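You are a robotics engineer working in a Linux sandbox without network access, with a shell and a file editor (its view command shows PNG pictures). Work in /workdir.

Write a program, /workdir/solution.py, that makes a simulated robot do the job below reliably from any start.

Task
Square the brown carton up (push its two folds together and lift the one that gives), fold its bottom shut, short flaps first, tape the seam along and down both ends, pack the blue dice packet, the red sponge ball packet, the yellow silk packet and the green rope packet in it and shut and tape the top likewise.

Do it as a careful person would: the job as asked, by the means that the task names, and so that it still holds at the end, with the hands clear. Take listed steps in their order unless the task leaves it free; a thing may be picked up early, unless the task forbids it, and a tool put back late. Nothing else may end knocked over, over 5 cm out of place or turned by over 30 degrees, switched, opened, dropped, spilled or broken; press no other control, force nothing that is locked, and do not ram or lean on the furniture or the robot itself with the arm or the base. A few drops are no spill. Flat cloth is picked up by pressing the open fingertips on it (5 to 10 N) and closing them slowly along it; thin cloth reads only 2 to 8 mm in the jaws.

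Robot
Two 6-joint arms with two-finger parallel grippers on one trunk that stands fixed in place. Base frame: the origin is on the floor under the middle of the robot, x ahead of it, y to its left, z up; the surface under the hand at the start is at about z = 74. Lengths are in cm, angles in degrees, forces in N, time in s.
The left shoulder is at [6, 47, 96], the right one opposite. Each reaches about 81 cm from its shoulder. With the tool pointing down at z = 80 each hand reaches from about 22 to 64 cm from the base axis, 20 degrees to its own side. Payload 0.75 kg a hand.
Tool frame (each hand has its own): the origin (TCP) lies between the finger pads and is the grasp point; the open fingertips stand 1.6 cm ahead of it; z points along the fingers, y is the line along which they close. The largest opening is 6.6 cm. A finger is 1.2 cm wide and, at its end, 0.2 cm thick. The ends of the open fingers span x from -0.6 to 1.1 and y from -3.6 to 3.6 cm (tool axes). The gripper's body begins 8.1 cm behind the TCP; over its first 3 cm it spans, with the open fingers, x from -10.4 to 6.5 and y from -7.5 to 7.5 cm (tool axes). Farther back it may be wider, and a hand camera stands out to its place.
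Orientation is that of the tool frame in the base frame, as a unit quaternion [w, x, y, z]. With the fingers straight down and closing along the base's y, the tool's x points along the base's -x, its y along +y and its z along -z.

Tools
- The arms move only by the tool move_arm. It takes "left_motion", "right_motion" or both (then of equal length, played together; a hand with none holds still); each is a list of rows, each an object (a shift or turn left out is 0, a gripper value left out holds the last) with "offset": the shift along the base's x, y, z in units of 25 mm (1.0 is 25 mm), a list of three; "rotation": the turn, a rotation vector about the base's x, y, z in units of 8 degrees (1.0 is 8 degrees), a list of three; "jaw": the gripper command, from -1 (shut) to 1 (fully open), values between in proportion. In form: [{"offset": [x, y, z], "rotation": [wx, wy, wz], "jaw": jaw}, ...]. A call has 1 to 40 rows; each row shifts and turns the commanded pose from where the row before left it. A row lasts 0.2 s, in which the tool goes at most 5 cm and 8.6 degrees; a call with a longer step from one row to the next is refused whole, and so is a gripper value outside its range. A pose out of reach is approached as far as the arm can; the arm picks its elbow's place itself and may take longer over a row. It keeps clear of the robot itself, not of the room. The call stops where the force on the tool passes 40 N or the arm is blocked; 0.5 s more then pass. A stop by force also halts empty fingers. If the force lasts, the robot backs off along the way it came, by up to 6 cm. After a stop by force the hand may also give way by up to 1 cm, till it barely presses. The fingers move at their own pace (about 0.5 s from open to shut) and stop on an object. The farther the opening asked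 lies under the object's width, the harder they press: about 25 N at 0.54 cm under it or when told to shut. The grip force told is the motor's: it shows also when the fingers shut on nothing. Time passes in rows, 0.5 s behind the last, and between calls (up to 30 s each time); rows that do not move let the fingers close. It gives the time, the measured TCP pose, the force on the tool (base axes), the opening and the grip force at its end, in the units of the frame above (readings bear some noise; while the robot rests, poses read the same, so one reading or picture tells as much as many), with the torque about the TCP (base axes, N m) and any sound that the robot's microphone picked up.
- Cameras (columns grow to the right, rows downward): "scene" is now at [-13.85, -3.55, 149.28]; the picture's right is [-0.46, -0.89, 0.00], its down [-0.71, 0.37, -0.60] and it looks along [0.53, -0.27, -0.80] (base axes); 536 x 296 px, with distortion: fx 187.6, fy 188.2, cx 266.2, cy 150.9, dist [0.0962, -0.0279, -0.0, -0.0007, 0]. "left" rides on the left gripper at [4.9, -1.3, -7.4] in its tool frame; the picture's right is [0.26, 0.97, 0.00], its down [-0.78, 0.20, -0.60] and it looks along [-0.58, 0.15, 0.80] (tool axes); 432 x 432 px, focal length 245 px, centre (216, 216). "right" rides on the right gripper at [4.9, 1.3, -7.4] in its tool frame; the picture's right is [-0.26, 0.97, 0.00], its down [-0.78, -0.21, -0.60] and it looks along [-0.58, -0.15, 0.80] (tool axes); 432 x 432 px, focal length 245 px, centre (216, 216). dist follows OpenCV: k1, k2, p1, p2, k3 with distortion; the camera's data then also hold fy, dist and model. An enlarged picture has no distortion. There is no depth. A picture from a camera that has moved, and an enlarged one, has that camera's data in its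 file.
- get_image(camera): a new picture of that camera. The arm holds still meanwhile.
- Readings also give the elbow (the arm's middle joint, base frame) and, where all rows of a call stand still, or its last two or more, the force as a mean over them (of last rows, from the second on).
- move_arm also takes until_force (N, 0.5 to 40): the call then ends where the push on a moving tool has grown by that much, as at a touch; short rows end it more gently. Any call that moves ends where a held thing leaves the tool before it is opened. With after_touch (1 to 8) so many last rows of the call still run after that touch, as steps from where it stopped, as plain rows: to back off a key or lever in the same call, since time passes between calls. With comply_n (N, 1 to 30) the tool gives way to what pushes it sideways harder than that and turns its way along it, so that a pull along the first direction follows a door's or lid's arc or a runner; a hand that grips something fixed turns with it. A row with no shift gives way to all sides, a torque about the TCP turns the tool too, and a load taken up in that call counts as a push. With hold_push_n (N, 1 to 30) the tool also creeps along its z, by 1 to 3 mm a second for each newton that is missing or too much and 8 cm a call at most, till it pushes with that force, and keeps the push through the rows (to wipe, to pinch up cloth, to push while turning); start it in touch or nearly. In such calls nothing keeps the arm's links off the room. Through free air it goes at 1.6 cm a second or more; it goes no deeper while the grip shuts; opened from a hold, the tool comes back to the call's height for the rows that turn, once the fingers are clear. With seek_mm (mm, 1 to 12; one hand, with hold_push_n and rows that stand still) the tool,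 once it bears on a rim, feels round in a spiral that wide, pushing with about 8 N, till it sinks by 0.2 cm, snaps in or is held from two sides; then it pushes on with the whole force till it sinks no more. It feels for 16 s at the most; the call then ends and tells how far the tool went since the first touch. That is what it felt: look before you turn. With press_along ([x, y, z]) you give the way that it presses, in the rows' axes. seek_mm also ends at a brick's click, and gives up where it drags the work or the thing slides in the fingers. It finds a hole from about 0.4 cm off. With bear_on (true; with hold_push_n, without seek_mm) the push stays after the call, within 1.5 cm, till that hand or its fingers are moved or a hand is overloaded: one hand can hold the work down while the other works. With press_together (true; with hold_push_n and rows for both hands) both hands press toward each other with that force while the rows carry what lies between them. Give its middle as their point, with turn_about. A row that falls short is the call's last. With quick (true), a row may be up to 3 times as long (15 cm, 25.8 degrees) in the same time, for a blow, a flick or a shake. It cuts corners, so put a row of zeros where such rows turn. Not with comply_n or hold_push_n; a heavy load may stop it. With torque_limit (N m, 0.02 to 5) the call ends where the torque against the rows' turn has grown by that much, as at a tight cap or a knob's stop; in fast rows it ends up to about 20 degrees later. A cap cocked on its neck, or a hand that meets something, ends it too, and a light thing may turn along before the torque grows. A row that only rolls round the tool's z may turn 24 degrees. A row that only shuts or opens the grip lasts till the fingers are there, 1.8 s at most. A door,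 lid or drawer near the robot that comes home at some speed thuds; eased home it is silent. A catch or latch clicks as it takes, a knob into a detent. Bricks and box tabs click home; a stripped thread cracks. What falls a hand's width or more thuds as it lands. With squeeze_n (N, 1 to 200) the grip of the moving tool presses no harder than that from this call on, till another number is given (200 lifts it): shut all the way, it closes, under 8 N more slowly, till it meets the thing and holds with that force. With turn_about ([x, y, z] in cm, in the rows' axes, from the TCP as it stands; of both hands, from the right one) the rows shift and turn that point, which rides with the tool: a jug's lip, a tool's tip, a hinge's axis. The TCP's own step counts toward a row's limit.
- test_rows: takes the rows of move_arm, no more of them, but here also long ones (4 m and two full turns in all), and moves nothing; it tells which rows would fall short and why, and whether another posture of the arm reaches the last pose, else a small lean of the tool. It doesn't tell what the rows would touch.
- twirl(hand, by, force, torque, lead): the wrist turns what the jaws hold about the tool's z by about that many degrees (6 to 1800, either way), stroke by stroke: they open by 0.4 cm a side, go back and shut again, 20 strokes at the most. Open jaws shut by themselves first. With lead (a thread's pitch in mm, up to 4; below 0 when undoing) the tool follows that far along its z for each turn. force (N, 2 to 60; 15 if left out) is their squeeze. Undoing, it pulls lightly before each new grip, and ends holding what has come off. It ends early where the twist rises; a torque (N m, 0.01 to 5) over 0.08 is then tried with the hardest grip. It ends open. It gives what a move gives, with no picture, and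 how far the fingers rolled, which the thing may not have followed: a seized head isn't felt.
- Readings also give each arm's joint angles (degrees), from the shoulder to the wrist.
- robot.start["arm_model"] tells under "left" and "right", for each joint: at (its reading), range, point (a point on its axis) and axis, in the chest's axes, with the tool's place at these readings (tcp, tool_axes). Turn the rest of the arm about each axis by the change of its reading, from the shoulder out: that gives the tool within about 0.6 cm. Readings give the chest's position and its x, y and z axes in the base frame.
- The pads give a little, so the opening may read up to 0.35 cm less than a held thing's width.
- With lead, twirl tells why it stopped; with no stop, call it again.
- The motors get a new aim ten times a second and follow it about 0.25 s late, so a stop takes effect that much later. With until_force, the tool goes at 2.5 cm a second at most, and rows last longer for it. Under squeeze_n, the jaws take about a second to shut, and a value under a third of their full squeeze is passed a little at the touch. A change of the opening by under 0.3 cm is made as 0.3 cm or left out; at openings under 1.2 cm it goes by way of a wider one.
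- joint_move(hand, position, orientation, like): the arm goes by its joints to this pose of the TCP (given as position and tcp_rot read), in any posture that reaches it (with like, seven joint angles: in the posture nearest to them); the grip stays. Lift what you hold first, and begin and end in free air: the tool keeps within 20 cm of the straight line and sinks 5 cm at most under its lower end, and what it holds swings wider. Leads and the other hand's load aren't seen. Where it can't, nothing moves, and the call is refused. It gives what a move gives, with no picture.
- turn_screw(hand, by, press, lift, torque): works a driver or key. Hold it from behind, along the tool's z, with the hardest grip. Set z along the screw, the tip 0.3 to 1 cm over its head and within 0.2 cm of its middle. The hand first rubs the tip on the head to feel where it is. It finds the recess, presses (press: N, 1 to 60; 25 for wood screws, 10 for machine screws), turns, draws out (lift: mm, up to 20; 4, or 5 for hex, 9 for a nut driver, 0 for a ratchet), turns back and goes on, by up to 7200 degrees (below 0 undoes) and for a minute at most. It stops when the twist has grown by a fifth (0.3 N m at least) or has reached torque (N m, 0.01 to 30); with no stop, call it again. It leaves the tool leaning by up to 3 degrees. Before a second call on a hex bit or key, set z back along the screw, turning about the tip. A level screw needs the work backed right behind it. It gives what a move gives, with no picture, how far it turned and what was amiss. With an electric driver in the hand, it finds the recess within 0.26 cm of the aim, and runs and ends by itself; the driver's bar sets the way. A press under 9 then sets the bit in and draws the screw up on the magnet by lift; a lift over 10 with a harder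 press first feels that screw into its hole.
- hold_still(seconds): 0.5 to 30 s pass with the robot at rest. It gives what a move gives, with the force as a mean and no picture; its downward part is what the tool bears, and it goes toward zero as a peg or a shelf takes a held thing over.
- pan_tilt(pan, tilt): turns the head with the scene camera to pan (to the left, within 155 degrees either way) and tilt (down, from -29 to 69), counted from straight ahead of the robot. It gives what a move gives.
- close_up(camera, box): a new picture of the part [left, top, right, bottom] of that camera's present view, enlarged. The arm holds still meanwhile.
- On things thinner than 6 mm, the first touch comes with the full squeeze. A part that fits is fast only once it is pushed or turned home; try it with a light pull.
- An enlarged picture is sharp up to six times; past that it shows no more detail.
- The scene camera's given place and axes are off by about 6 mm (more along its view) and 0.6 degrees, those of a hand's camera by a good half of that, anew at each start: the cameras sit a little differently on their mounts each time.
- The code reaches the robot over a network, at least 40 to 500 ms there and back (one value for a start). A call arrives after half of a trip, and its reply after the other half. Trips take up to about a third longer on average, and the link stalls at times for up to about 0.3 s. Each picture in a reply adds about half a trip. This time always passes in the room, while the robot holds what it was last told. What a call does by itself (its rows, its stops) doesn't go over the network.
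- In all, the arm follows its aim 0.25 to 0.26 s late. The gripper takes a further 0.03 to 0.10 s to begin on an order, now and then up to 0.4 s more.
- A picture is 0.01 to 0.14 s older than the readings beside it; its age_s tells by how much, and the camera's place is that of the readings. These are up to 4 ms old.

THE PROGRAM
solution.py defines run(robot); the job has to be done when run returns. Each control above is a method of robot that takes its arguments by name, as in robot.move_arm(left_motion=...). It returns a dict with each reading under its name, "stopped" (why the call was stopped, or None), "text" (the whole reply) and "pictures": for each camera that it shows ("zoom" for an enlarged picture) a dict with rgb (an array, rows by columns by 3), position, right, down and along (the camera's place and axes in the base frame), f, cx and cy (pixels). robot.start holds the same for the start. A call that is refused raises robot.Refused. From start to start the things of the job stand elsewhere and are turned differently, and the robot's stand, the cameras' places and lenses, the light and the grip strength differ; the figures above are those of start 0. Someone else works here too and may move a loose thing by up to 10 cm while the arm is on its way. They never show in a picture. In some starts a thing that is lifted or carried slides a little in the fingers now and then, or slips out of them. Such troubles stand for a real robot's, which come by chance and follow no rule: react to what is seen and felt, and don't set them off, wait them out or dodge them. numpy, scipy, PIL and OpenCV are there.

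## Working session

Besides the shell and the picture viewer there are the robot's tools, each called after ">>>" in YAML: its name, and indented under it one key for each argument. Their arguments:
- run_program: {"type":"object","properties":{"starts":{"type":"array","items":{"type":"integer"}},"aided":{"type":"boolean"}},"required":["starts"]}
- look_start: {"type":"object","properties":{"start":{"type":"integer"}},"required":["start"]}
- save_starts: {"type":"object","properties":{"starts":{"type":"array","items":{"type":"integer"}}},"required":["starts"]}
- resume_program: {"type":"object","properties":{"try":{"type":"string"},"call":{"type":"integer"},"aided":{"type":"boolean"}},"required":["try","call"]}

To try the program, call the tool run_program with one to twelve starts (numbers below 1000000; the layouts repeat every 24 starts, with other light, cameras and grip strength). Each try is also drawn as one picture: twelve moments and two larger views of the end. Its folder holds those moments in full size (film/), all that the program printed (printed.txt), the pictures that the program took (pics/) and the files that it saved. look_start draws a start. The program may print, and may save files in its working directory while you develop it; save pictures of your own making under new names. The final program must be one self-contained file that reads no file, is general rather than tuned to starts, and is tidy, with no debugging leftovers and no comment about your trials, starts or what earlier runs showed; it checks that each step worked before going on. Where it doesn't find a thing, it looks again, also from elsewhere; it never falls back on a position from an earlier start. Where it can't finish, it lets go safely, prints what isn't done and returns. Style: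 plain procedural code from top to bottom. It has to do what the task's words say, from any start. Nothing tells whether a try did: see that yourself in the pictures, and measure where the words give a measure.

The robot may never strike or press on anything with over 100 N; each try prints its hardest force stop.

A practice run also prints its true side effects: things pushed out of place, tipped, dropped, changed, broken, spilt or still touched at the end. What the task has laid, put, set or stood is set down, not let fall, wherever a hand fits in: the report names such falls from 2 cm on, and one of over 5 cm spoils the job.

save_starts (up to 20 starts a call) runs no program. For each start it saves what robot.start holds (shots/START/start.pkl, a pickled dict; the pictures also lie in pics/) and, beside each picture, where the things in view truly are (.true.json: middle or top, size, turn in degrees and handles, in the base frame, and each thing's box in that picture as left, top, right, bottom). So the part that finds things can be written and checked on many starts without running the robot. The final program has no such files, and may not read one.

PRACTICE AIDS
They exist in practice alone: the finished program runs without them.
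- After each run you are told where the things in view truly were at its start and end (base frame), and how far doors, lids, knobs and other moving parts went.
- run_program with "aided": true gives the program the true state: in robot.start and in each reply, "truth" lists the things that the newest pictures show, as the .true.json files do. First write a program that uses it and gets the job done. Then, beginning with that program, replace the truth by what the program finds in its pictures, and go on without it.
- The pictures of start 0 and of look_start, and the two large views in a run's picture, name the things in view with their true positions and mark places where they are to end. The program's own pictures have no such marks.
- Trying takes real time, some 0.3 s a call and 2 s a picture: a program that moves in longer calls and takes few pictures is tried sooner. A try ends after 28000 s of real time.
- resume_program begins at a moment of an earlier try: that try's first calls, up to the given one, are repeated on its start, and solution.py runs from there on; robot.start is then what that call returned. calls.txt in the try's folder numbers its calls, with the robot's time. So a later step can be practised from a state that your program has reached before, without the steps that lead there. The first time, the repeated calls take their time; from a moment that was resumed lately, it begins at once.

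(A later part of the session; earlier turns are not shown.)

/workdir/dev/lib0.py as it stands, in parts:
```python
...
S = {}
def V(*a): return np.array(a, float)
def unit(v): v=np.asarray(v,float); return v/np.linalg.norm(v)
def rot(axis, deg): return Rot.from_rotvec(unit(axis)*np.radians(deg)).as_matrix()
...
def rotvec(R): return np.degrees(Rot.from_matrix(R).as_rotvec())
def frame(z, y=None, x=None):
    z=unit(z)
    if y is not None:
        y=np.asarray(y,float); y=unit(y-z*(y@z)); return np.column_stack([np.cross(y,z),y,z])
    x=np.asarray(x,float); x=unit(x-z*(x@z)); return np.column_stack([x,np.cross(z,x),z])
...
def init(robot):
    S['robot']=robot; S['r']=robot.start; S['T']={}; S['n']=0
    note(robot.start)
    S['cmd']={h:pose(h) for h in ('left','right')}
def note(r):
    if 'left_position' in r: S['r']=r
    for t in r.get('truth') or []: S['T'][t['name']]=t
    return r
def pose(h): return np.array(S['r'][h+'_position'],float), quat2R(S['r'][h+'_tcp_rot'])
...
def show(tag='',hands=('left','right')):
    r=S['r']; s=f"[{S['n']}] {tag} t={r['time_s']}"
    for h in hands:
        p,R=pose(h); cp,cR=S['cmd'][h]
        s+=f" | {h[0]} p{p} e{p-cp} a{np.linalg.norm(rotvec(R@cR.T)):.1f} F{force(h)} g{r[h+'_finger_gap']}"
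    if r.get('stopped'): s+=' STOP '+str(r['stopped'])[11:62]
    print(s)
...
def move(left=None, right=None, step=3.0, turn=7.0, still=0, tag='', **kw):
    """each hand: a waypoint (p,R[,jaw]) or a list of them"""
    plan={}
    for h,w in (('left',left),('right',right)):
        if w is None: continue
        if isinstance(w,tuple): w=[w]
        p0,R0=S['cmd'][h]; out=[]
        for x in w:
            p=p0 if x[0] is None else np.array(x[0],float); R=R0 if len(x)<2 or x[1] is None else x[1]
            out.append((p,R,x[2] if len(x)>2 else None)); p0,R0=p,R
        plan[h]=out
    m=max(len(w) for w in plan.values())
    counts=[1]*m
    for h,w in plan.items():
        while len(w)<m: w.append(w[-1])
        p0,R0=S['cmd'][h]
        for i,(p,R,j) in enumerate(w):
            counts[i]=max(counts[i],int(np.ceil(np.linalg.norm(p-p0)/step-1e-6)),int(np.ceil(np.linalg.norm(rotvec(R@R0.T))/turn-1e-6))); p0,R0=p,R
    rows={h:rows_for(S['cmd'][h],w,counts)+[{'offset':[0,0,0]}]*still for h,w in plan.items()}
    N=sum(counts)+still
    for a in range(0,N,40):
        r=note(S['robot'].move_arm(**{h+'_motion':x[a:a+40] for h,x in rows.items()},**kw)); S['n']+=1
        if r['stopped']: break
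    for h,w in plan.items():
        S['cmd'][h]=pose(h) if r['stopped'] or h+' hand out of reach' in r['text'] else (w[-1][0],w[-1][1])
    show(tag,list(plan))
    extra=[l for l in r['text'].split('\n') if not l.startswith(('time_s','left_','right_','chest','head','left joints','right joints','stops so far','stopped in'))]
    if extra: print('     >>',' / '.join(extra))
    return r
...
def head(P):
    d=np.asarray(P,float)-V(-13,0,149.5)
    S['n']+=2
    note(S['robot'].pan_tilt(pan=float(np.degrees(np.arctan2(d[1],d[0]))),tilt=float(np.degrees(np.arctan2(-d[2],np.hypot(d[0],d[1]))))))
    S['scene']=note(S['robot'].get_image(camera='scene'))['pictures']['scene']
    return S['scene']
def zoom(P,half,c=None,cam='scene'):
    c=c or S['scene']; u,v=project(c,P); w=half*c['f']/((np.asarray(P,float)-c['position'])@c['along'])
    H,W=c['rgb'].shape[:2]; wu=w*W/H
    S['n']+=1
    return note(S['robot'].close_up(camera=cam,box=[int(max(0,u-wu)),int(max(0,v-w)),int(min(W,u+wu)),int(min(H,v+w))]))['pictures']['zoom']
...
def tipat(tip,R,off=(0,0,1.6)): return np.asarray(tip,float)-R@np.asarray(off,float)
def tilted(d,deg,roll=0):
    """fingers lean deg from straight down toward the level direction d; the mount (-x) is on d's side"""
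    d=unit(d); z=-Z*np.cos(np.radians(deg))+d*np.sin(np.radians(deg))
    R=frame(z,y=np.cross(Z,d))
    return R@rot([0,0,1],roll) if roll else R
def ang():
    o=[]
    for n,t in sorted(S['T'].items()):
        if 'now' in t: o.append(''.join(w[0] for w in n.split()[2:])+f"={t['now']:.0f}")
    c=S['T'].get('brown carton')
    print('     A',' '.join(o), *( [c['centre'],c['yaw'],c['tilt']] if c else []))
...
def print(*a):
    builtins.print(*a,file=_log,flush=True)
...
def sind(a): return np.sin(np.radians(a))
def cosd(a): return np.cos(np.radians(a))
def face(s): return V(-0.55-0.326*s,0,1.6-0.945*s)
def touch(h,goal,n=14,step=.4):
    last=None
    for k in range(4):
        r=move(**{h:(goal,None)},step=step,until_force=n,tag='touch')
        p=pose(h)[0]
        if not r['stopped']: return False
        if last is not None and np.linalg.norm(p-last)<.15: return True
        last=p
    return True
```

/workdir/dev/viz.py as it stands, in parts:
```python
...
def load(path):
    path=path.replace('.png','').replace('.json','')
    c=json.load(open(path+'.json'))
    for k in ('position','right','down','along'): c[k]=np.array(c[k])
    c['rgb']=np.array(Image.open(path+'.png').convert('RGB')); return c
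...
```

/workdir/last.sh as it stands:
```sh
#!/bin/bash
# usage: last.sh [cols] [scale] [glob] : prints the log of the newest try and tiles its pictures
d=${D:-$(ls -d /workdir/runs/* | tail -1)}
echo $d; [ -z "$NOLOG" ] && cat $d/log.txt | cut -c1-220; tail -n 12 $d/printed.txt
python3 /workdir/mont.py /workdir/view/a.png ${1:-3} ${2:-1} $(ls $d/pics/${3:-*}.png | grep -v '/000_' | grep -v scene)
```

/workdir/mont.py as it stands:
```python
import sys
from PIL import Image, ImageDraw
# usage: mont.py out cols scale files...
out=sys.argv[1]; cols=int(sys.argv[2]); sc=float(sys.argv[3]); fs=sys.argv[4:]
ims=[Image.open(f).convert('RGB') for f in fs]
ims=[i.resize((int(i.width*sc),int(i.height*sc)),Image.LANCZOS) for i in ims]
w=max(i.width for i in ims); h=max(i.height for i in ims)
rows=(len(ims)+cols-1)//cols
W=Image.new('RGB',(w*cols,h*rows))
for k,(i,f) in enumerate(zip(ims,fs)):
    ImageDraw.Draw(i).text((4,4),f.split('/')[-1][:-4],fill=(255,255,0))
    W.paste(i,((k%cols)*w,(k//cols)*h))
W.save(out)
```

```bash
cd /workdir; sed -i 's/for k in range(4):\n        r=move/XX/' dev/lib0.py; python3 - <<'E'
s=open('/workdir/dev/lib0.py').read()
s=s.replace("""    for k in range(4):
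        r=move(**{h:(goal,None)},step=step,until_force=n,tag='touch')""","""    for k in range(7):
        r=move(**{h:(goal,None)},step=step,until_force=n,tag=None)""")
s=s.replace("    show(tag,list(plan))\n","    if tag is None: return r\n    show(tag,list(plan))\n")
open('/workdir/dev/lib0.py','w').write(s)
E
cat > dev/e9.py <<'E'
def ylean(d,t,w):
    return frame(-Z*cosd(t)+d*sind(t),x=-w)
def run(robot):
    init(robot)
    c=S['T']['brown carton']; C=V(*c['centre']); head(C+V(0,-7,0))
    for name in ('closedY32/0','two25/0','two40/0','openY30/0','closedY32/30','two40/30'):
        c=S['T']['brown carton']; C=V(*c['centre']); C[2]=74
        u=rot(Z,c['yaw'])[:,0]; w=np.cross(Z,u)
        FL=C-11*u; FR=C+26*u
        def look(t=''): zoom(C+Z*2+u*7,19); ang()
        l,r=name.split('/'); t=float(l[-2:]); jl=1; ol=face(0)
        if l.startswith('two'): RL=tilted(u,t)
        else:
            RL=ylean(u,t,w); sg=np.sign(RL[:,1]@u)
            if l.startswith('closed'): jl=-1; ol=V(0,0.2*sg,1.6)
            else: ol=V(0,-3.3*sg,1.6)
        RR=tilted(-u,float(r))
        pl=tipat(FL-1.0*u+Z*.4,RL,ol); pr=tipat(FR+1.3*u+Z*.3,RR,face(0))
        print('=====',name)
        move(left=(pl+Z*9,RL,jl),right=(pr+Z*9,RR,1),tag=None)
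        move(left=(pl+Z*1.5,RL),right=(pr+Z*1.0,RR),tag=None)
        touch('left',pl-Z*1.5,12); touch('right',pr-Z*1.5,20)
        pl=pose('left')[0]; pr=pose('right')[0]
        print('tips',pl+RL@ol,pr+RR@face(0))
        move(left=(pl+u*2.2-Z*.2,RL),right=(pr-u*3.2,RR),step=.5)
        move(left=(pl+u*2.3-Z*.2,RL),right=(pr-u*3.6+Z*3,RR),step=.5); look()
        move(right=(pr-u*2.6+Z*.2,RR),step=.7,tag=None)
        move(left=(pl,RL),right=(pr+Z*.2,RR),step=.7,tag=None)
        move(left=(pl+Z*9,RL),right=(pr+Z*9,RR),tag=None); look()
E
cat dev/lib0.py dev/e9.py > solution.py
```

```text
(no output)
```

>>> run_program:
  starts: [21]
  aided: true

```text
start 21: the program ran to its end; ended at 115 s after 79 calls; force stops 0; side effects: none; picture: runs/017_start21/film.png
truly, at the start (base frame, cm): brown carton middle [37.4, -4.2, 74.2], turned -88.0 degrees; blue dice packet middle [34.2, 18.6, 76.0], turned -86.0 degrees; brown carton inside top [33.0, -4.3, 81.8], turned -88.0 degrees; red sponge ball packet middle [40.6, 24.2, 76.5], turned -91.0 degrees; yellow silk packet middle [47.3, 19.4, 75.8], turned -87.0 degrees; green rope packet middle [53.5, 23.5, 76.3], turned -92.0 degrees; brown carton left bottom flap middle [28.8, -1.0, 74.8], turned to 0.0 degrees (shut 90.0, open 0.0); brown carton front bottom flap middle [28.5, -4.5, 74.2], turned to 0.0 degrees (shut 90.0, open 0.0); stock tray middle [43.7, 21.3, 74.6], turned -89.0 degrees; brown carton left wall middle [37.3, -0.7, 74.8], turned to 2.0 degrees (shut 90.0, open 0.0); brown carton back bottom flap middle [29.1, -19.5, 75.1], turned to 0.0 degrees (shut 90.0, open 0.0); brown carton back wall middle [38.0, -19.2, 75.1], turned to 178.0 degrees (shut 90.0,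 open 0.0); brown carton left top flap middle [45.8, -0.4, 74.8], turned to 0.0 degrees (shut 90.0, open 0.0); brown carton front top flap middle [46.3, -3.9, 74.2], turned to 0.0 degrees (shut 90.0, open 0.0); brown carton back top flap middle [46.8, -18.8, 75.1], turned to 0.0 degrees (shut 90.0, open 0.0); red tape gun middle [44.3, -37.6, 76.9], turned 12.0 degrees
truly, at the end (base frame, cm): brown carton middle [41.0, -6.6, 74.2], turned -94.0 degrees; blue dice packet middle [34.2, 18.6, 76.0], turned -86.0 degrees; brown carton inside top [36.6, -6.3, 81.8], turned -94.0 degrees; red sponge ball packet middle [40.6, 24.2, 76.5], turned -91.0 degrees; yellow silk packet middle [47.3, 19.4, 75.8], turned -87.0 degrees; green rope packet middle [53.5, 23.5, 76.3], turned -92.0 degrees; brown carton left wall middle [41.2, -3.1, 74.8], turned to 2.0 degrees (shut 90.0, open 0.0); brown carton right wall middle [39.7, -25.1, 74.4], turned to 2.0 degrees (shut 90.0, open 0.0); red tape gun middle [47.9, -40.2, 76.9], turned 10.0 degrees; brown carton left bottom flap middle [32.8, -2.5, 74.8], turned to 0.2 degrees (shut 90.0, open 0.0); brown carton right bottom flap middle [31.3, -24.5, 74.4], turned to 0.1 degrees (shut 90.0, open 0.0); brown carton back wall middle [40.0, -21.5, 75.1], turned to 178.0 degrees (shut 90.0, open 0.0); brown carton left top flap middle [49.7, -3.6, 74.8], turned to 0.0 degrees (shut 90.0, open 0.0); brown carton right top flap middle [48.2, -25.6, 74.4], turned to 0.2 degrees (shut 90.0, open 0.0); brown carton front bottom flap middle [32.1, -6.0, 74.2], turned to 0.1 degrees (shut 90.0, open 0.0); stock tray middle [43.7, 21.3, 74.6], turned -89.0 degrees
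truly, parts that move: brown carton left bottom flap turns from 90 (shut) to 0 (open) degrees: 0 at the start, 0 to 0.2 on the way, 0.2 at the end; brown carton front bottom flap turns from 90 (shut) to 0 (open) degrees: 0 at the start, 0 to 0.1 on the way, 0.1 at the end; brown carton left wall turns from 90 (shut) to 0 (open) degrees: 2 at the start, 2 to 5.8 on the way, 2 at the end; brown carton back bottom flap turns from 90 (shut) to 0 (open) degrees: 0 at the start, 0 to 0.1 on the way, 0.1 at the end; brown carton back wall turns from 90 (shut) to 0 (open) degrees: 178 at the start, 174.2 to 178 on the way, 178 at the end; brown carton left top flap turns from 90 (shut) to 0 (open) degrees: 0 at the start, 0 to 0 on the way, 0 at the end; brown carton front top flap turns from 90 (shut) to 0 (open) degrees: 0 at the start, 0 to 0.2 on the way, 0.2 at the end; brown carton back top flap turns from 90 (shut) to 0 (open) degrees: 0 at the start, 0 to 0.1 on the way, 0.1 at the end
```

```bash
cd /workdir; ./last.sh 3 1
```

```text
/workdir/runs/017_start21
===== closedY32/0
tips [36.6  8.1 74.6] [ 38.1 -31.2  74. ]
[8]  t=13.2 | l p[37.3  8.1 76. ] e[0.6 1.2 0.4] a0.8 F[-14.7  21.9  17.4] g0.0 | r p[ 38.  -30.9  75.9] e[ 0.  -2.3  0.3] a2.3 F[ -7.7 -17.9   1.4] g6.61
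[9]  t=15.2 | l p[37.5  8.  76. ] e[0.8 1.2 0.4] a0.9 F[-10.4  18.9  15.7] g0.0 | r p[ 38.  -30.8  78.1] e[-0.  -2.6 -0.5] a3.5 F[  1.  -13.8  -8.1] g6.61
     A bbf=0 btf=0 bw=174 fbf=0 ftf=0 lbf=0 ltf=0 lw=6 rbf=-0 [38.2, -4.3, 74.6] -90.0 2
     A bbf=0 btf=0 bw=178 fbf=0 ftf=0 lbf=0 ltf=0 lw=2 rbf=-0 [38.1, -4.2, 74.2] -89.0 0
===== two25/0
tips [38.1  8.  75. ] [ 38.4 -31.4  74.2]
[20]  t=31.4 | l p[38.8  8.  76.4] e[0.7 1.1 0.4] a0.7 F[-11.3  17.9  11.2] g6.53 | r p[ 38.3 -30.5  76.3] e[-0.1 -1.7  0.6] a1.9 F[ -7.1 -12.1   0.6] g6.61
[21]  t=33.3 | l p[38.9  8.  76.4] e[0.8 1.1 0.3] a0.8 F[-10.5  17.5  11.1] g6.55 | r p[ 38.2 -30.4  78.8] e[-0.1 -2.   0. ] a3.0 F[ -0.4 -10.4  -7.9] g6.61
     A bbf=0 btf=0 bw=178 fbf=0 ftf=0 lbf=0 ltf=0 lw=2 rbf=-0 [38.9, -4.1, 74.9] -91.0 4
     A bbf=0 btf=0 bw=178 fbf=0 ftf=0 lbf=0 ltf=0 lw=2 rbf=-0 [38.9, -4.1, 74.2] -90.0 0
===== two40/0
tips [38.6  7.6 75.5] [ 39.  -30.9  74.4]
[32]  t=47.0 | l p[39.8  8.4 76.5] e[1.2 1.6 0.4] a1.7 F[-8.4 15.7 11.2] g6.55 | r p[ 39.5 -30.2  77. ] e[ 0.5 -2.   1. ] a1.5 F[ -9.1 -15.3   2.1] g6.61
[33]  t=48.9 | l p[40.   8.4 76.5] e[1.4 1.7 0.3] a1.7 F[-9.6 18.5 14.3] g6.55 | r p[ 39.4 -30.1  79.1] e[ 0.4 -2.3  0.1] a2.8 F[  0.5 -11.8  -7.6] g6.61
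     A bbf=0 btf=0 bw=178 fbf=0 ftf=0 lbf=0 ltf=0 lw=2 rbf=-0 [40.1, -3.9, 74.9] -92.0 4
     A bbf=0 btf=0 bw=178 fbf=0 ftf=0 lbf=0 ltf=0 lw=2 rbf=-0 [40.2, -4.0, 74.2] -91.0 0
===== openY30/0
tips [41.   8.1 74.4] [ 40.2 -30.7  75.1]
[45]  t=67.9 | l p[41.2  4.1 77.7] e[0.3 0.2 0.5] a0.3 F[-8.2  8.8  4.2] g6.58 | r p[ 40.2 -28.1  78.3] e[ 0.  -0.   1.6] a0.6 F[-5.2 -3.4 -2.4] g6.61
[46]  t=69.8 | l p[41.2  4.  77.8] e[0.3 0.2 0.5] a0.3 F[-9.   8.1  3.5] g6.58 | r p[ 40.1 -27.6  80.7] e[-0.1 -0.   1. ] a1.1 F[ 0.5 -0.6 -7.3] g6.61
     A bbf=0 btf=0 bw=178 fbf=0 ftf=0 lbf=0 ltf=0 lw=2 rbf=-0 [40.2, -5.2, 74.2] -92.0 0
     A bbf=0 btf=0 bw=178 fbf=0 ftf=0 lbf=0 ltf=0 lw=2 rbf=-0 [40.2, -5.2, 74.2] -92.0 0
===== closedY32/30
tips [40.7  6.7 74.7] [ 40.1 -31.2  75.3]
[60]  t=90.0 | l p[42.   7.2 75.9] e[1.3 1.7 0.2] a1.3 F[-5.1  8.9  4.9] g0.0 | r p[ 40.4 -29.9  76.7] e[ 0.2 -0.7  0.3] a1.8 F[-4.2 -1.6  3.4] g6.61
[61]  t=92.0 | l p[41.2  6.1 75.9] e[0.6 0.7 0.2] a0.3 F[-8.4  9.6  6.3] g0.0 | r p[ 39.8 -28.9  78.8] e[-0.4 -0.1 -0.6] a2.3 F[-0.3  0.  -7.6] g6.61
     A bbf=0 btf=0 bw=178 fbf=0 ftf=0 lbf=0 ltf=0 lw=2 rbf=0 [40.2, -6.2, 74.4] -92.0 1
     A bbf=0 btf=0 bw=178 fbf=0 ftf=0 lbf=0 ltf=0 lw=2 rbf=0 [40.3, -6.7, 74.2] -93.0 0
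===== two40/30
tips [41.   5.5 75.5] [ 38.8 -33.9  74.8]
[73]  t=108.8 | l p[41.6  5.8 76.6] e[0.7 1.1 0.4] a1.0 F[-11.6  15.1  11.9] g6.61 | r p[ 39.2 -33.2  75.9] e[ 0.3 -1.3 -0. ] a2.1 F[ -1.1 -10.    7. ] g6.61
[74]  t=110.7 | l p[41.8  5.8 76.6] e[0.9 1.1 0.4] a1.1 F[-12.4  16.3  12.1] g6.61 | r p[ 39.1 -33.2  78. ] e[ 0.2 -1.6 -0.9] a2.5 F[-0.3 -9.8 -8.3] g6.58
     A bbf=0 btf=0 bw=178 fbf=0 ftf=0 lbf=0 ltf=0 lw=2 rbf=0 [40.9, -6.5, 74.7] -94.0 3
     A bbf=0 btf=0 bw=178 fbf=0 ftf=0 lbf=0 ltf=0 lw=2 rbf=0 [41.0, -6.6, 74.2] -94.0 0
```

View /workdir/view/a.png

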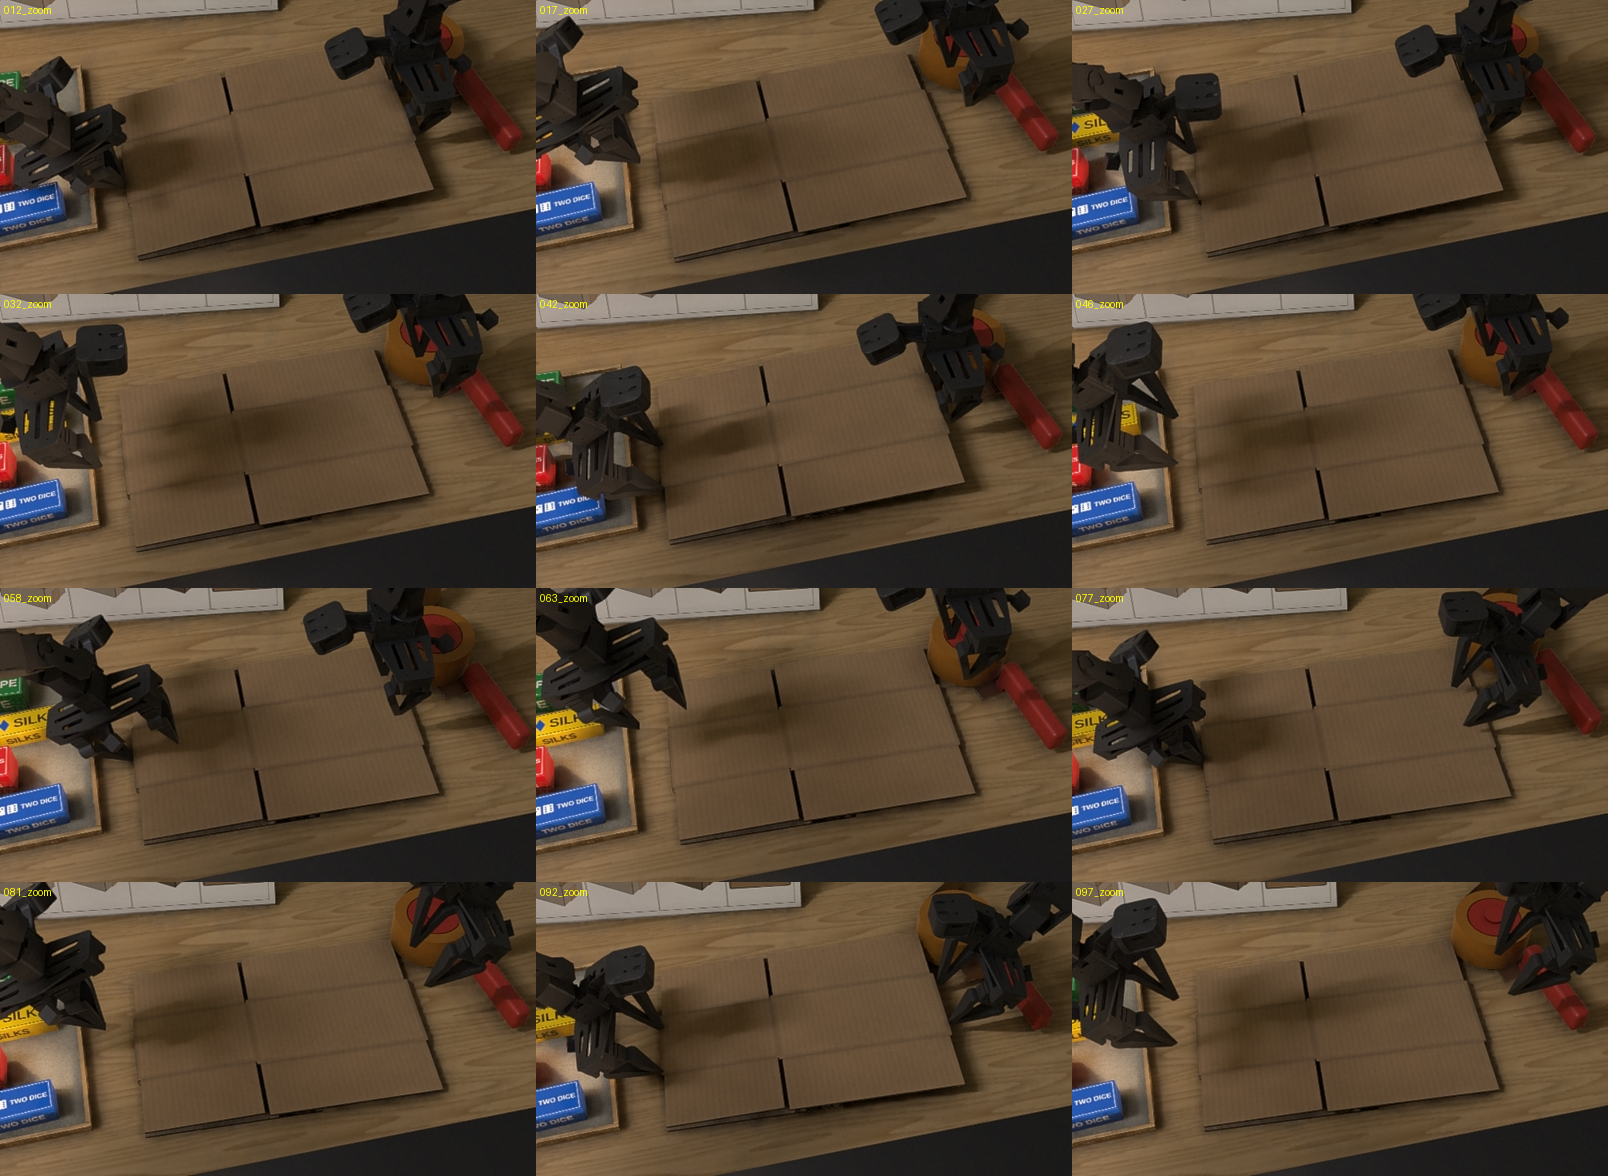

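```bash
cd /workdir; cat >> dev/lib0.py <<'E'
def shift(left=None,right=None,**kw):
    return move(**{h:(S['cmd'][h][0]+np.asarray(d,float),None) for h,d in (('left',left),('right',right)) if d is not None},**kw)
E
cat > dev/e10.py <<'E'
def run(robot):
    init(robot)
    C=V(38,-4,74); u=rot(Z,-89)[:,0]
    head(C+7*u)
    def look(t=''): zoom(C+Z*4+u*7,19); ang()
    look(); robot.hold_still(seconds=3); look()
    shift(right=-u*.7,step=.4); look()
    for i in range(7):
        shift(right=-u*(.5+.1*i)+Z*1.2,step=.5); look()
E
cat dev/lib0.py dev/e10.py > solution.py
```

```text
(no output)
```

>>> resume_program:
  try: "017_start21"
  call: 9
  aided: true

```text
start 21: the program ran to its end; ended at 30 s after 21 calls; force stops 0; side effects: post carton right is still touched; post carton back is still touched; post carton left is still touched; picture: runs/018_start21/film.png
truly, at the start (base frame, cm): brown carton middle [37.4, -4.2, 74.2], turned -88.0 degrees; blue dice packet middle [34.2, 18.6, 76.0], turned -86.0 degrees; brown carton inside top [33.0, -4.3, 81.8], turned -88.0 degrees; red sponge ball packet middle [40.6, 24.2, 76.5], turned -91.0 degrees; yellow silk packet middle [47.3, 19.4, 75.8], turned -87.0 degrees; green rope packet middle [53.5, 23.5, 76.3], turned -92.0 degrees; brown carton left bottom flap middle [28.8, -1.0, 74.8], turned to 0.0 degrees (shut 90.0, open 0.0); brown carton front bottom flap middle [28.5, -4.5, 74.2], turned to 0.0 degrees (shut 90.0, open 0.0); stock tray middle [43.7, 21.3, 74.6], turned -89.0 degrees; brown carton left wall middle [37.3, -0.7, 74.8], turned to 2.0 degrees (shut 90.0, open 0.0); brown carton back bottom flap middle [29.1, -19.5, 75.1], turned to 0.0 degrees (shut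 90.0, open 0.0); brown carton back wall middle [38.0, -19.2, 75.1], turned to 178.0 degrees (shut 90.0, open 0.0); brown carton left top flap middle [45.8, -0.4, 74.8], turned to 0.0 degrees (shut 90.0, open 0.0); brown carton front top flap middle [46.3, -3.9, 74.2], turned to 0.0 degrees (shut 90.0, open 0.0); brown carton back top flap middle [46.8, -18.8, 75.1], turned to 0.0 degrees (shut 90.0, open 0.0); red tape gun middle [44.3, -37.6, 76.9], turned 12.0 degrees
truly, at the end (base frame, cm): brown carton middle [39.0, -4.1, 74.2], turned -89.0 degrees; blue dice packet middle [34.2, 18.6, 76.0], turned -86.0 degrees; red sponge ball packet middle [40.6, 24.2, 76.5], turned -91.0 degrees; yellow silk packet middle [47.3, 19.4, 75.8], turned -87.0 degrees; green rope packet middle [53.5, 23.5, 76.3], turned -92.0 degrees; brown carton left wall middle [38.8, 2.6, 80.6], turned to 54.1 degrees (shut 90.0, open 0.0); brown carton right wall middle [39.3, -19.7, 80.3], turned to 54.0 degrees (shut 90.0, open 0.0); brown carton left bottom flap middle [30.3, 2.4, 80.6], turned to 0.0 degrees (shut 90.0, open 0.0); brown carton back wall middle [39.2, -12.9, 86.7], turned to 126.0 degrees (shut 90.0, open 0.0); brown carton right bottom flap middle [30.8, -19.9, 80.3], turned to -0.0 degrees (shut 90.0, open 0.0); brown carton left top flap middle [47.3, 2.8, 80.6], turned to 0.0 degrees (shut 90.0, open 0.0); brown carton right top flap middle [47.8, -19.5, 80.3], turned to -0.0 degrees (shut 90.0, open 0.0); brown carton front bottom flap middle [30.1, -4.3, 74.2], turned to 0.1 degrees (shut 90.0, open 0.0); brown carton back bottom flap middle [30.3, -13.1, 86.7], turned to 0.0 degrees (shut 90.0, open 0.0); brown carton back top flap middle [48.0, -12.7, 86.7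], turned to 0.0 degrees (shut 90.0, open 0.0); stock tray middle [43.7, 21.3, 74.6], turned -89.0 degrees
truly, parts that move: brown carton left bottom flap turns from 90 (shut) to 0 (open) degrees: 0 at the start, 0 to 0 on the way, 0 at the end; brown carton front bottom flap turns from 90 (shut) to 0 (open) degrees: 0 at the start, 0 to 0.1 on the way, 0.1 at the end; brown carton left wall turns from 90 (shut) to 0 (open) degrees: 2 at the start, 2 to 54.1 on the way, 54.1 at the end; brown carton back bottom flap turns from 90 (shut) to 0 (open) degrees: 0 at the start, 0 to 0 on the way, 0 at the end; brown carton back wall turns from 90 (shut) to 0 (open) degrees: 178 at the start, 126 to 178 on the way, 126 at the end; brown carton left top flap turns from 90 (shut) to 0 (open) degrees: 0 at the start, 0 to 0 on the way, 0 at the end; brown carton front top flap turns from 90 (shut) to 0 (open) degrees: 0 at the start, 0 to 0.1 on the way, 0.1 at the end; brown carton back top flap turns from 90 (shut) to 0 (open) degrees: 0 at the start, 0 to 0 on the way, 0 at the end
```

```bash
cd /workdir; ./last.sh 3 1
```

```text
/workdir/runs/018_start21
     A bbf=0 btf=0 bw=169 fbf=0 ftf=0 lbf=0 ltf=0 lw=11 rbf=-0 [38.2, -4.4, 74.2] -90.0 0
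     A bbf=0 btf=0 bw=169 fbf=0 ftf=0 lbf=0 ltf=0 lw=11 rbf=-0 [38.3, -4.4, 74.2] -90.0 0
[5]  t=21.0 | r p[ 38.2 -30.6  78.4] e[ 0.2 -0.6  0.3] a0.2 F[ -3.8 -18.9  -3. ] g6.61
     A bbf=0 btf=0 bw=168 fbf=0 ftf=0 lbf=0 ltf=0 lw=12 rbf=-0 [38.3, -4.4, 74.2] -90.0 0
[7]  t=22.2 | r p[ 38.4 -30.4  79.3] e[ 0.4 -0.8 -0. ] a0.7 F[ -1.  -17.7  -5.3] g6.61
     A bbf=0 btf=0 bw=164 fbf=0 ftf=0 lbf=0 ltf=0 lw=16 rbf=-0 [38.4, -4.3, 74.2] -89.0 0
[9]  t=23.5 | r p[ 38.5 -30.   80.5] e[ 0.5 -1.  -0. ] a0.8 F[ -1.7 -19.5  -3.5] g6.61
     A bbf=0 btf=0 bw=160 fbf=0 ftf=0 lbf=0 ltf=0 lw=20 rbf=-0 [38.5, -4.3, 74.2] -89.0 0
[11]  t=24.8 | r p[ 38.6 -29.4  81.8] e[ 0.7 -1.2  0.1] a0.9 F[ -0.8 -19.2  -1. ] g6.61
     A bbf=0 btf=0 bw=154 fbf=0 ftf=0 lbf=0 ltf=0 lw=26 rbf=-0 [38.6, -4.3, 74.2] -89.0 0
[13]  t=26.0 | r p[ 39.  -28.6  82.9] e[ 1.  -1.1  0. ] a1.2 F[ -1.6 -19.4   0.7] g6.61
     A bbf=0 btf=0 bw=149 fbf=0 ftf=0 lbf=0 ltf=0 lw=31 rbf=-0 [38.8, -4.1, 74.2] -89.0 0
[15]  t=27.3 | r p[ 39.  -27.5  84.5] e[ 1.  -0.9  0.4] a1.1 F[ -2.7 -19.9   4.5] g6.61
     A bbf=0 btf=0 bw=142 fbf=0 ftf=0 lbf=0 ltf=0 lw=38 rbf=-0 [38.9, -4.0, 74.2] -89.0 0
[17]  t=28.7 | r p[ 39.1 -26.2  86. ] e[ 1.2 -0.6  0.7] a1.4 F[ -4.3 -19.5   7.9] g6.61
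     A bbf=0 btf=0 bw=134 fbf=0 ftf=0 lbf=0 ltf=0 lw=46 rbf=-0 [38.9, -4.1, 74.2] -89.0 0
[19]  t=30.2 | r p[ 39.2 -24.6  87.5] e[ 1.3 -0.1  1. ] a2.2 F[ -4.3 -17.3  10.3] g6.61
     A bbf=0 btf=0 bw=126 fbf=0 ftf=0 lbf=0 ltf=0 lw=54 rbf=-0 rtf=-0 [39.0, -4.1, 74.2] -89.0 0
```

```bash
cd /workdir; cat > dev/e11.py <<'E'
def run(robot):
    init(robot)
    C=V(39,-4.1,74); u=rot(Z,-89)[:,0]; H=C+11*u+Z*.35
    head(C+Z*7)
    def look(t=''): zoom(C+Z*7,19); ang()
    # bring the command back onto the measured pose
    move(right=(None,None),until_force=40,tag=None)
    p0,R0=pose('right')
    def arc(a,t,depth,lead,s=1.0):
        R=tilted(-u,t)
        return (tipat(H+15*(u*cosd(a)+Z*sind(a))+.35*Z-depth*Z-lead*u,R,face(s)),R)
    off=V(0,-2.7,1.5)   # command offset inherited from the earlier try
    def go(a,t,depth,lead):
        p,R=arc(a,t,depth,lead); move(right=(p+off*0-OFF,R),step=.8,turn=3,tag=str(a))
    OFF=V(-1.2,2.7,-1.5)
    print(arc(54,0,0,0)[0],p0)
    go(66,-6,1.5,2.0); look()
    go(78,-12,1.6,1.5); look()
    shift(left=-u*4+Z*3,step=1); shift(left=-u*8+Z*12); look()
    for a in (90,105,120,135,147):
        go(a,-20,1.5,.8); look()
    for a in (130,110,95):
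        go(a,-20,0.3,0); look()
    go(90,-20,-5,-2); look()
    robot.hold_still(seconds=15); look()
E
cat dev/lib0.py dev/e11.py > solution.py
```

```text
(no output)
```

>>> resume_program:
  try: "018_start21"
  call: 30
  aided: true

```text
start 21: the program ran to its end; ended at 71 s after 30 calls; force stops 0; side effects: none; picture: runs/019_start21/film.png
truly, at the start (base frame, cm): brown carton middle [37.4, -4.2, 74.2], turned -88.0 degrees; blue dice packet middle [34.2, 18.6, 76.0], turned -86.0 degrees; brown carton inside top [33.0, -4.3, 81.8], turned -88.0 degrees; red sponge ball packet middle [40.6, 24.2, 76.5], turned -91.0 degrees; yellow silk packet middle [47.3, 19.4, 75.8], turned -87.0 degrees; green rope packet middle [53.5, 23.5, 76.3], turned -92.0 degrees; brown carton left bottom flap middle [28.8, -1.0, 74.8], turned to 0.0 degrees (shut 90.0, open 0.0); brown carton front bottom flap middle [28.5, -4.5, 74.2], turned to 0.0 degrees (shut 90.0, open 0.0); stock tray middle [43.7, 21.3, 74.6], turned -89.0 degrees; brown carton left wall middle [37.3, -0.7, 74.8], turned to 2.0 degrees (shut 90.0, open 0.0); brown carton back bottom flap middle [29.1, -19.5, 75.1], turned to 0.0 degrees (shut 90.0, open 0.0); brown carton back wall middle [38.0, -19.2, 75.1], turned to 178.0 degrees (shut 90.0, open 0.0); brown carton left top flap middle [45.8, -0.4, 74.8], turned to 0.0 degrees (shut 90.0, open 0.0); brown carton front top flap middle [46.3, -3.9, 74.2], turned to 0.0 degrees (shut 90.0, open 0.0); brown carton back top flap middle [46.8, -18.8, 75.1], turned to 0.0 degrees (shut 90.0, open 0.0); red tape gun middle [44.3, -37.6, 76.9], turned 12.0 degrees
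truly, at the end (base frame, cm): brown carton middle [37.7, 1.5, 74.9], turned -94.0 degrees; blue dice packet middle [34.2, 18.7, 76.0], turned -86.0 degrees; brown carton inside top [33.2, 1.3, 82.6], turned -94.0 degrees; red sponge ball packet middle [40.6, 24.2, 76.5], turned -91.0 degrees; yellow silk packet middle [47.4, 19.6, 75.8], turned -86.0 degrees; green rope packet middle [53.5, 23.5, 76.3], turned -92.0 degrees; stock tray middle [43.7, 21.3, 74.6], turned -89.0 degrees; brown carton left wall middle [37.9, 5.4, 78.4], turned to 22.6 degrees (shut 90.0, open 0.0); brown carton back wall middle [36.8, -12.7, 80.1], turned to 157.4 degrees (shut 90.0, open 0.0); brown carton back top flap middle [45.7, -13.2, 80.1], turned to 0.0 degrees (shut 90.0, open 0.0); brown carton left bottom flap middle [29.4, 5.9, 78.4], turned to 0.0 degrees (shut 90.0, open 0.0); brown carton right top flap middle [45.1, -17.1, 76.6], turned to -0.0 degrees (shut 90.0, open 0.0); brown carton left top flap middle [46.4, 4.9, 78.4], turned to -0.0 degrees (shut 90.0, open 0.0); brown carton back bottom flap middle [28.0, -12.1, 80.1], turned to 0.0 degrees (shut 90.0, open 0.0); brown carton right bottom flap middle [28.1, -16.1, 76.6], turned to -0.0 degrees (shut 90.0, open 0.0); brown carton front bottom flap middle [28.8, 2.0, 74.9], turned to 0.6 degrees (shut 90.0, open 0.0)
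truly, parts that move: brown carton left bottom flap turns from 90 (shut) to 0 (open) degrees: 0 at the start, 0 to 0 on the way, 0 at the end; brown carton front bottom flap turns from 90 (shut) to 0 (open) degrees: 0 at the start, 0 to 0.6 on the way, 0.6 at the end; brown carton left wall turns from 90 (shut) to 0 (open) degrees: 2 at the start, 2 to 79.7 on the way, 22.6 at the end; brown carton back bottom flap turns from 90 (shut) to 0 (open) degrees: 0 at the start, 0 to 0 on the way, 0 at the end; brown carton back wall turns from 90 (shut) to 0 (open) degrees: 178 at the start, 100.3 to 178 on the way, 157.4 at the end; brown carton left top flap turns from 90 (shut) to 0 (open) degrees: 0 at the start, 0 to 0 on the way, -0 at the end; brown carton front top flap turns from 90 (shut) to 0 (open) degrees: 0 at the start, 0 to 0.6 on the way, 0.6 at the end; brown carton back top flap turns from 90 (shut) to 0 (open) degrees: 0 at the start, 0 to 0 on the way, 0 at the end
```

```bash
cd /workdir; tail -3 runs/018_start21/calls.txt; ./last.sh 3 1
```

```text
28 28.8 s close_up
29 30.2 s move_arm
30 30.2 s close_up
/workdir/runs/019_start21
[ 39.4 -24.8  87.5] [ 39.1 -24.5  87.5]
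[4] 66 t=33.8 | r p[ 39.3 -20.8  89.7] e[-1.2  1.9  0.5] a2.0 F[-11.  -12.9  10.8] g6.61
     A bbf=0 btf=0 bw=109 fbf=0 lbf=0 ltf=0 lw=71 rbf=-0 rtf=-0 rw=71 [39.0, -4.2, 74.2] -88.0 0
[6] 78 t=35.4 | r p[ 39.5 -18.6  90.3] e[-0.9  1.5  0.2] a1.4 F[-10.5 -16.    4.2] g6.61
     A bbf=0 btf=0 bw=100 fbf=0 ftf=0 lbf=0 ltf=0 lw=80 rbf=-0 rtf=-0 rw=80 [39.2, -4.2, 74.3] -88.0 0
[8]  t=37.0 | l p[36.8 11.1 77.8] e[-1.2 -1.3 -1. ] a1.9 F[  7.3  -7.2 -10.6] g0.0
[9]  t=38.6 | l p[36.8 18.8 90.5] e[-1.1 -1.7 -0.3] a2.4 F[ 8.6 -5.9 -4.4] g0.0
     A bbf=0 btf=0 bw=155 fbf=1 ftf=0 lbf=0 ltf=-0 lw=25 rbf=-0 rtf=-0 rw=25 [37.7, 1.5, 74.9] -93.0 4
[11] 90 t=40.1 | r p[ 39.  -14.9  90.5] e[-1.4  2.7 -0.2] a2.1 F[ -8.8 -10.1  -0.6] g6.61
     A bbf=0 btf=0 bw=155 fbf=1 ftf=1 lbf=0 ltf=-0 lw=25 rbf=-0 rtf=-0 rw=25 [37.7, 1.5, 74.9] -93.0 4
[13] 105 t=41.7 | r p[ 39.1 -11.2  89.9] e[-1.2  2.5 -0.2] a1.8 F[ -9.8 -12.6  -1.2] g6.61
     A bbf=0 btf=0 bw=155 fbf=1 ftf=1 lbf=0 ltf=-0 lw=25 rbf=-0 rtf=-0 rw=25 [37.7, 1.5, 74.9] -93.0 4
[15] 120 t=43.4 | r p[39.1 -7.5 88.4] e[-1.2  2.5 -0.2] a1.7 F[-11.7 -16.6  -1.3] g6.61
     A bbf=0 btf=0 bw=155 fbf=1 ftf=1 lbf=0 ltf=-0 lw=25 rbf=-0 rtf=-0 rw=25 [37.7, 1.5, 74.9] -93.0 4
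[17] 135 t=45.0 | r p[39.1 -4.5 86. ] e[-1.1  2.5 -0.2] a1.7 F[-11.4 -18.9  -0.9] g6.61
     A bbf=0 btf=0 bw=155 fbf=1 ftf=1 lbf=0 ltf=-0 lw=25 rbf=-0 rtf=-0 rw=25 [37.7, 1.5, 74.9] -93.0 4
[19] 147 t=46.5 | r p[39.1 -2.9 83.9] e[0. 0. 0.] a0.0 F[ -5.6 -10.2   1.3] g6.61
     >> right hand out of reach, approached as far as the arm can: row 4 (row 4: joint 2 at its end (1 is at the shoulder); short by 0.5 cm and 0.0 degrees)
     A bbf=0 btf=0 bw=155 fbf=1 ftf=1 lbf=0 ltf=-0 lw=25 rbf=-0 rtf=-0 rw=25 [37.7, 1.5, 74.9] -93.0 4
[21] 130 t=49.1 | r p[39.8 -8.6 86.9] e[-0.5  0.1 -1.4] a1.5 F[14.  19.8 -1.4] g6.61
     A bbf=0 btf=0 bw=157 fbf=1 ftf=1 lbf=0 ltf=-0 lw=23 rbf=-0 rtf=-0 rw=23 [37.7, 1.5, 74.9] -94.0 4
[23] 110 t=51.2 | r p[ 39.9 -12.8  89.8] e[-0.4  0.5 -1.1] a1.2 F[13.  16.1 -1.1] g6.61
     A bbf=0 btf=0 bw=157 fbf=1 ftf=1 lbf=0 ltf=-0 lw=23 rbf=-0 rtf=-0 rw=23 [37.7, 1.5, 74.9] -94.0 4
[25] 95 t=52.9 | r p[ 40.  -16.6  90.9] e[-0.3  0.5 -0.9] a1.2 F[12.1 13.9 -1.8] g6.61
     A bbf=0 btf=0 bw=157 fbf=1 ftf=1 lbf=0 ltf=-0 lw=23 rbf=-0 rtf=-0 rw=23 [37.7, 1.5, 74.9] -94.0 4
[27] 90 t=55.1 | r p[ 40.1 -19.7  96.1] e[-0.3  0.7 -1. ] a1.3 F[ 3.1  3.3 -4.8] g6.61
     A bbf=0 btf=0 bw=157 fbf=1 ftf=1 lbf=0 ltf=-0 lw=23 rbf=-0 rtf=-0 rw=23 [37.7, 1.5, 74.9] -94.0 4
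     A bbf=0 btf=0 bw=157 fbf=1 ftf=1 lbf=0 ltf=-0 lw=23 rbf=-0 rtf=-0 rw=23 [37.7, 1.5, 74.9] -94.0 4
```

```bash
cd /workdir; cat >> dev/lib0.py <<'E'
def ylean(d,t,xdir):
    return frame(-Z*cosd(t)+unit(d)*sind(t),x=xdir)
def ck(name):
    pickle.dump({k:v for k,v in S.items() if k not in('robot','r')},open(f'ck_{name}.pkl','wb')); print(f'#### ck {name} at call',S['n'])
def resume(robot,run,name):
    import glob
    S.update(pickle.load(open(glob.glob(f'/workdir/runs/{run:03d}_*/ck_{name}.pkl')[0],'rb'))); S['robot']=robot; S['r']=robot.start
    if 'left_position' not in robot.start: print('no readings')
    note(robot.start)
def wait(s):
    S['n']+=1; note(S['robot'].hold_still(seconds=s))
def settle(tol=.25,tries=3,**goal):
    """goal: hand=(p,R): corrects the command until the readings are there"""
    for k in range(tries):
        fix={}
        for h,(p,R) in goal.items():
            q,Q=pose(h)
            if np.linalg.norm(p-q)>tol or np.linalg.norm(rotvec(R@Q.T))>1.5:
                fix[h]=(S['cmd'][h][0]+.8*(p-q),Rot.from_rotvec(np.radians(.8*rotvec(R@Q.T))).as_matrix()@S['cmd'][h][1])
        if not fix: return
        move(**fix,tag=None)
E
cat > dev/s1.py <<'E'
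def square(C,u,slide=8,dbg=True):
    w=np.cross(Z,u); FL=C-11*u; FR=C+26*u
    def look(t=''):
        if dbg: zoom(C+Z*7+u*7,21); ang()
    def RL(t): return ylean(u,t,-w)
    ol=V(0,0.2*np.sign(RL(32)[:,1]@u),1.6)
    RR=tilted(-u,0)
    pl=tipat(FL-1.0*u+Z*.4,RL(32),ol); pr=tipat(FR+1.3*u+Z*.3,RR,face(0))
    move(left=(pl+Z*9,RL(32),-1),right=(pr+Z*9,RR,1),tag=None)
    head(C+7*u)
    move(left=(pl+Z*1.5,RL(32)),right=(pr+Z*1.0,RR),tag=None)
    touch('left',pl-Z*1.5,12); touch('right',pr-Z*1.5,20)
    pl=pose('left')[0]; pr=pose('right')[0]
    move(left=(pl+u*2.2-Z*.2,RL(32)),right=(pr-u*3.6,RR),step=.5)
    L=pose('left')[0]+pose('left')[1]@ol; Rt=pose('right')[0]+pose('right')[1]@face(0)
    print('span',np.linalg.norm(L-Rt))
    L0=pl+RL(32)@ol+u*2.2-Z*.2; R0=pr+RR@face(0)-u*3.6
    def both(a,s,ease,down,tr,tl=32,h=0,**kw):
        R=tilted(-u,tr)
        tipR=R0+u*(15*cosd(a)-15+s+ease)+Z*(15*sind(a)-.5-down)
        tipL=L0+u*(s+h/np.tan(np.radians(a)))+Z*h
        return move(left=(tipat(tipL,RL(tl),ol),RL(tl)),right=(tipat(tipR,R,face(0)),R),tag=str(a),**kw)
    both(13,0,0,0,0,step=.4,still=6); look()
    both(28,0,0,0,0,step=.5); look()
    both(45,.3*slide,.5,.5,-3,step=.7); 
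    both(60,.65*slide,.8,1.2,-8,step=.7); look()
    both(76,slide,1.0,2.2,-15,34,step=.7); look()
    both(78,slide,1.0,2.5,-18,45,3,step=.7,turn=3); look()
    both(85,slide,1.0,2.8,-20,58,6,step=.7,turn=3); look()
    both(100,slide,1.0,2.8,-20,58,6,step=.7,turn=3); look()
    ck('held')
    shift(left=-u*7+Z*3,step=1); shift(left=-u*8+Z*10,tag=None); look()
    def arc(a,ease,down,tr=-20,**kw):
        R=tilted(-u,tr); tipR=R0+u*(15*cosd(a)-15+slide+ease)+Z*(15*sind(a)-.5-down)
        return move(right=(tipat(tipR,R,face(0)),R),tag=str(a),step=.8,**kw)
    for a,e,d in ((112,1.3,2.5),(124,1.6,2.0),(136,2,1.6),(147,2,1.4)): arc(a,e,d); look()
    for a,e,d in ((130,3.5,.5),(110,4,.3),(90,5,0)): arc(a,e,d)
    look()
    shift(right=u*4+Z*8,tag=None); wait(5); look()
    ck('square')
def run(robot):
    init(robot)
    c=S['T']['brown carton']; C=V(*c['centre']); C[2]=74
    square(C,rot(Z,c['yaw'])[:,0])
E
cat dev/lib0.py dev/s1.py > solution.py
```

```text
(no output)
```

>>> run_program:
  starts: [21]
  aided: true

```text
start 21: the program ran to its end; ended at 55 s after 41 calls; force stops 5, the hardest at 40 N; side effects: none; picture: runs/020_start21/film.png
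truly, at the start (base frame, cm): brown carton middle [37.4, -4.2, 74.2], turned -88.0 degrees; blue dice packet middle [34.2, 18.6, 76.0], turned -86.0 degrees; brown carton inside top [33.0, -4.3, 81.8], turned -88.0 degrees; red sponge ball packet middle [40.6, 24.2, 76.5], turned -91.0 degrees; yellow silk packet middle [47.3, 19.4, 75.8], turned -87.0 degrees; green rope packet middle [53.5, 23.5, 76.3], turned -92.0 degrees; brown carton left bottom flap middle [28.8, -1.0, 74.8], turned to 0.0 degrees (shut 90.0, open 0.0); brown carton front bottom flap middle [28.5, -4.5, 74.2], turned to 0.0 degrees (shut 90.0, open 0.0); stock tray middle [43.7, 21.3, 74.6], turned -89.0 degrees; brown carton left wall middle [37.3, -0.7, 74.8], turned to 2.0 degrees (shut 90.0, open 0.0); brown carton back bottom flap middle [29.1, -19.5, 75.1], turned to 0.0 degrees (shut 90.0, open 0.0); brown carton back wall middle [38.0, -19.2, 75.1], turned to 178.0 degrees (shut 90.0, open 0.0); brown carton left top flap middle [45.8, -0.4, 74.8], turned to 0.0 degrees (shut 90.0, open 0.0); brown carton front top flap middle [46.3, -3.9, 74.2], turned to 0.0 degrees (shut 90.0, open 0.0); brown carton back top flap middle [46.8, -18.8, 75.1], turned to 0.0 degrees (shut 90.0, open 0.0); red tape gun middle [44.3, -37.6, 76.9], turned 12.0 degrees
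truly, at the end (base frame, cm): brown carton middle [38.3, -17.3, 74.2], turned -97.0 degrees; blue dice packet middle [34.2, 18.6, 76.0], turned -86.0 degrees; red sponge ball packet middle [40.6, 24.2, 76.5], turned -91.0 degrees; yellow silk packet middle [47.3, 19.4, 75.8], turned -87.0 degrees; green rope packet middle [53.5, 23.5, 76.3], turned -92.0 degrees; brown carton back wall middle [38.4, -17.0, 89.5], turned to 88.9 degrees (shut 90.0, open 0.0); brown carton right wall middle [37.0, -28.3, 81.9], turned to 91.1 degrees (shut 90.0, open 0.0); brown carton back top flap middle [47.2, -18.1, 89.5], turned to 0.0 degrees (shut 90.0, open 0.0); brown carton right top flap middle [45.4, -29.3, 81.9], turned to -0.0 degrees (shut 90.0, open 0.0); brown carton back bottom flap middle [29.6, -15.9, 89.5], turned to 0.0 degrees (shut 90.0, open 0.0); brown carton right bottom flap middle [28.5, -27.2, 81.9], turned to -0.0 degrees (shut 90.0, open 0.0); stock tray middle [43.7, 21.3, 74.6], turned -89.0 degrees; brown carton left bottom flap middle [31.3, -5.0, 81.9], turned to 0.0 degrees (shut 90.0, open 0.0); brown carton left wall middle [39.7, -6.1, 81.9], turned to 91.1 degrees (shut 90.0, open 0.0); red tape gun middle [45.0, -38.0, 76.9], turned 11.0 degrees; brown carton left top flap middle [48.2, -7.1, 81.9], turned to 0.0 degrees (shut 90.0, open 0.0)
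truly, parts that move: brown carton left bottom flap turns from 90 (shut) to 0 (open) degrees: 0 at the start, 0 to 0 on the way, 0 at the end; brown carton front bottom flap turns from 90 (shut) to 0 (open) degrees: 0 at the start, 0 to 0.9 on the way, 0.8 at the end; brown carton left wall turns from 90 (shut) to 0 (open) degrees: 2 at the start, 2 to 135.1 on the way, 91.1 at the end; brown carton back bottom flap turns from 90 (shut) to 0 (open) degrees: 0 at the start, 0 to 0 on the way, 0 at the end; brown carton back wall turns from 90 (shut) to 0 (open) degrees: 178 at the start, 45 to 178 on the way, 88.9 at the end; brown carton left top flap turns from 90 (shut) to 0 (open) degrees: 0 at the start, 0 to 0 on the way, 0 at the end; brown carton front top flap turns from 90 (shut) to 0 (open) degrees: 0 at the start, 0 to 1.8 on the way, 1.2 at the end; brown carton back top flap turns from 90 (shut) to 0 (open) degrees: 0 at the start, 0 to 0 on the way, 0 at the end
```

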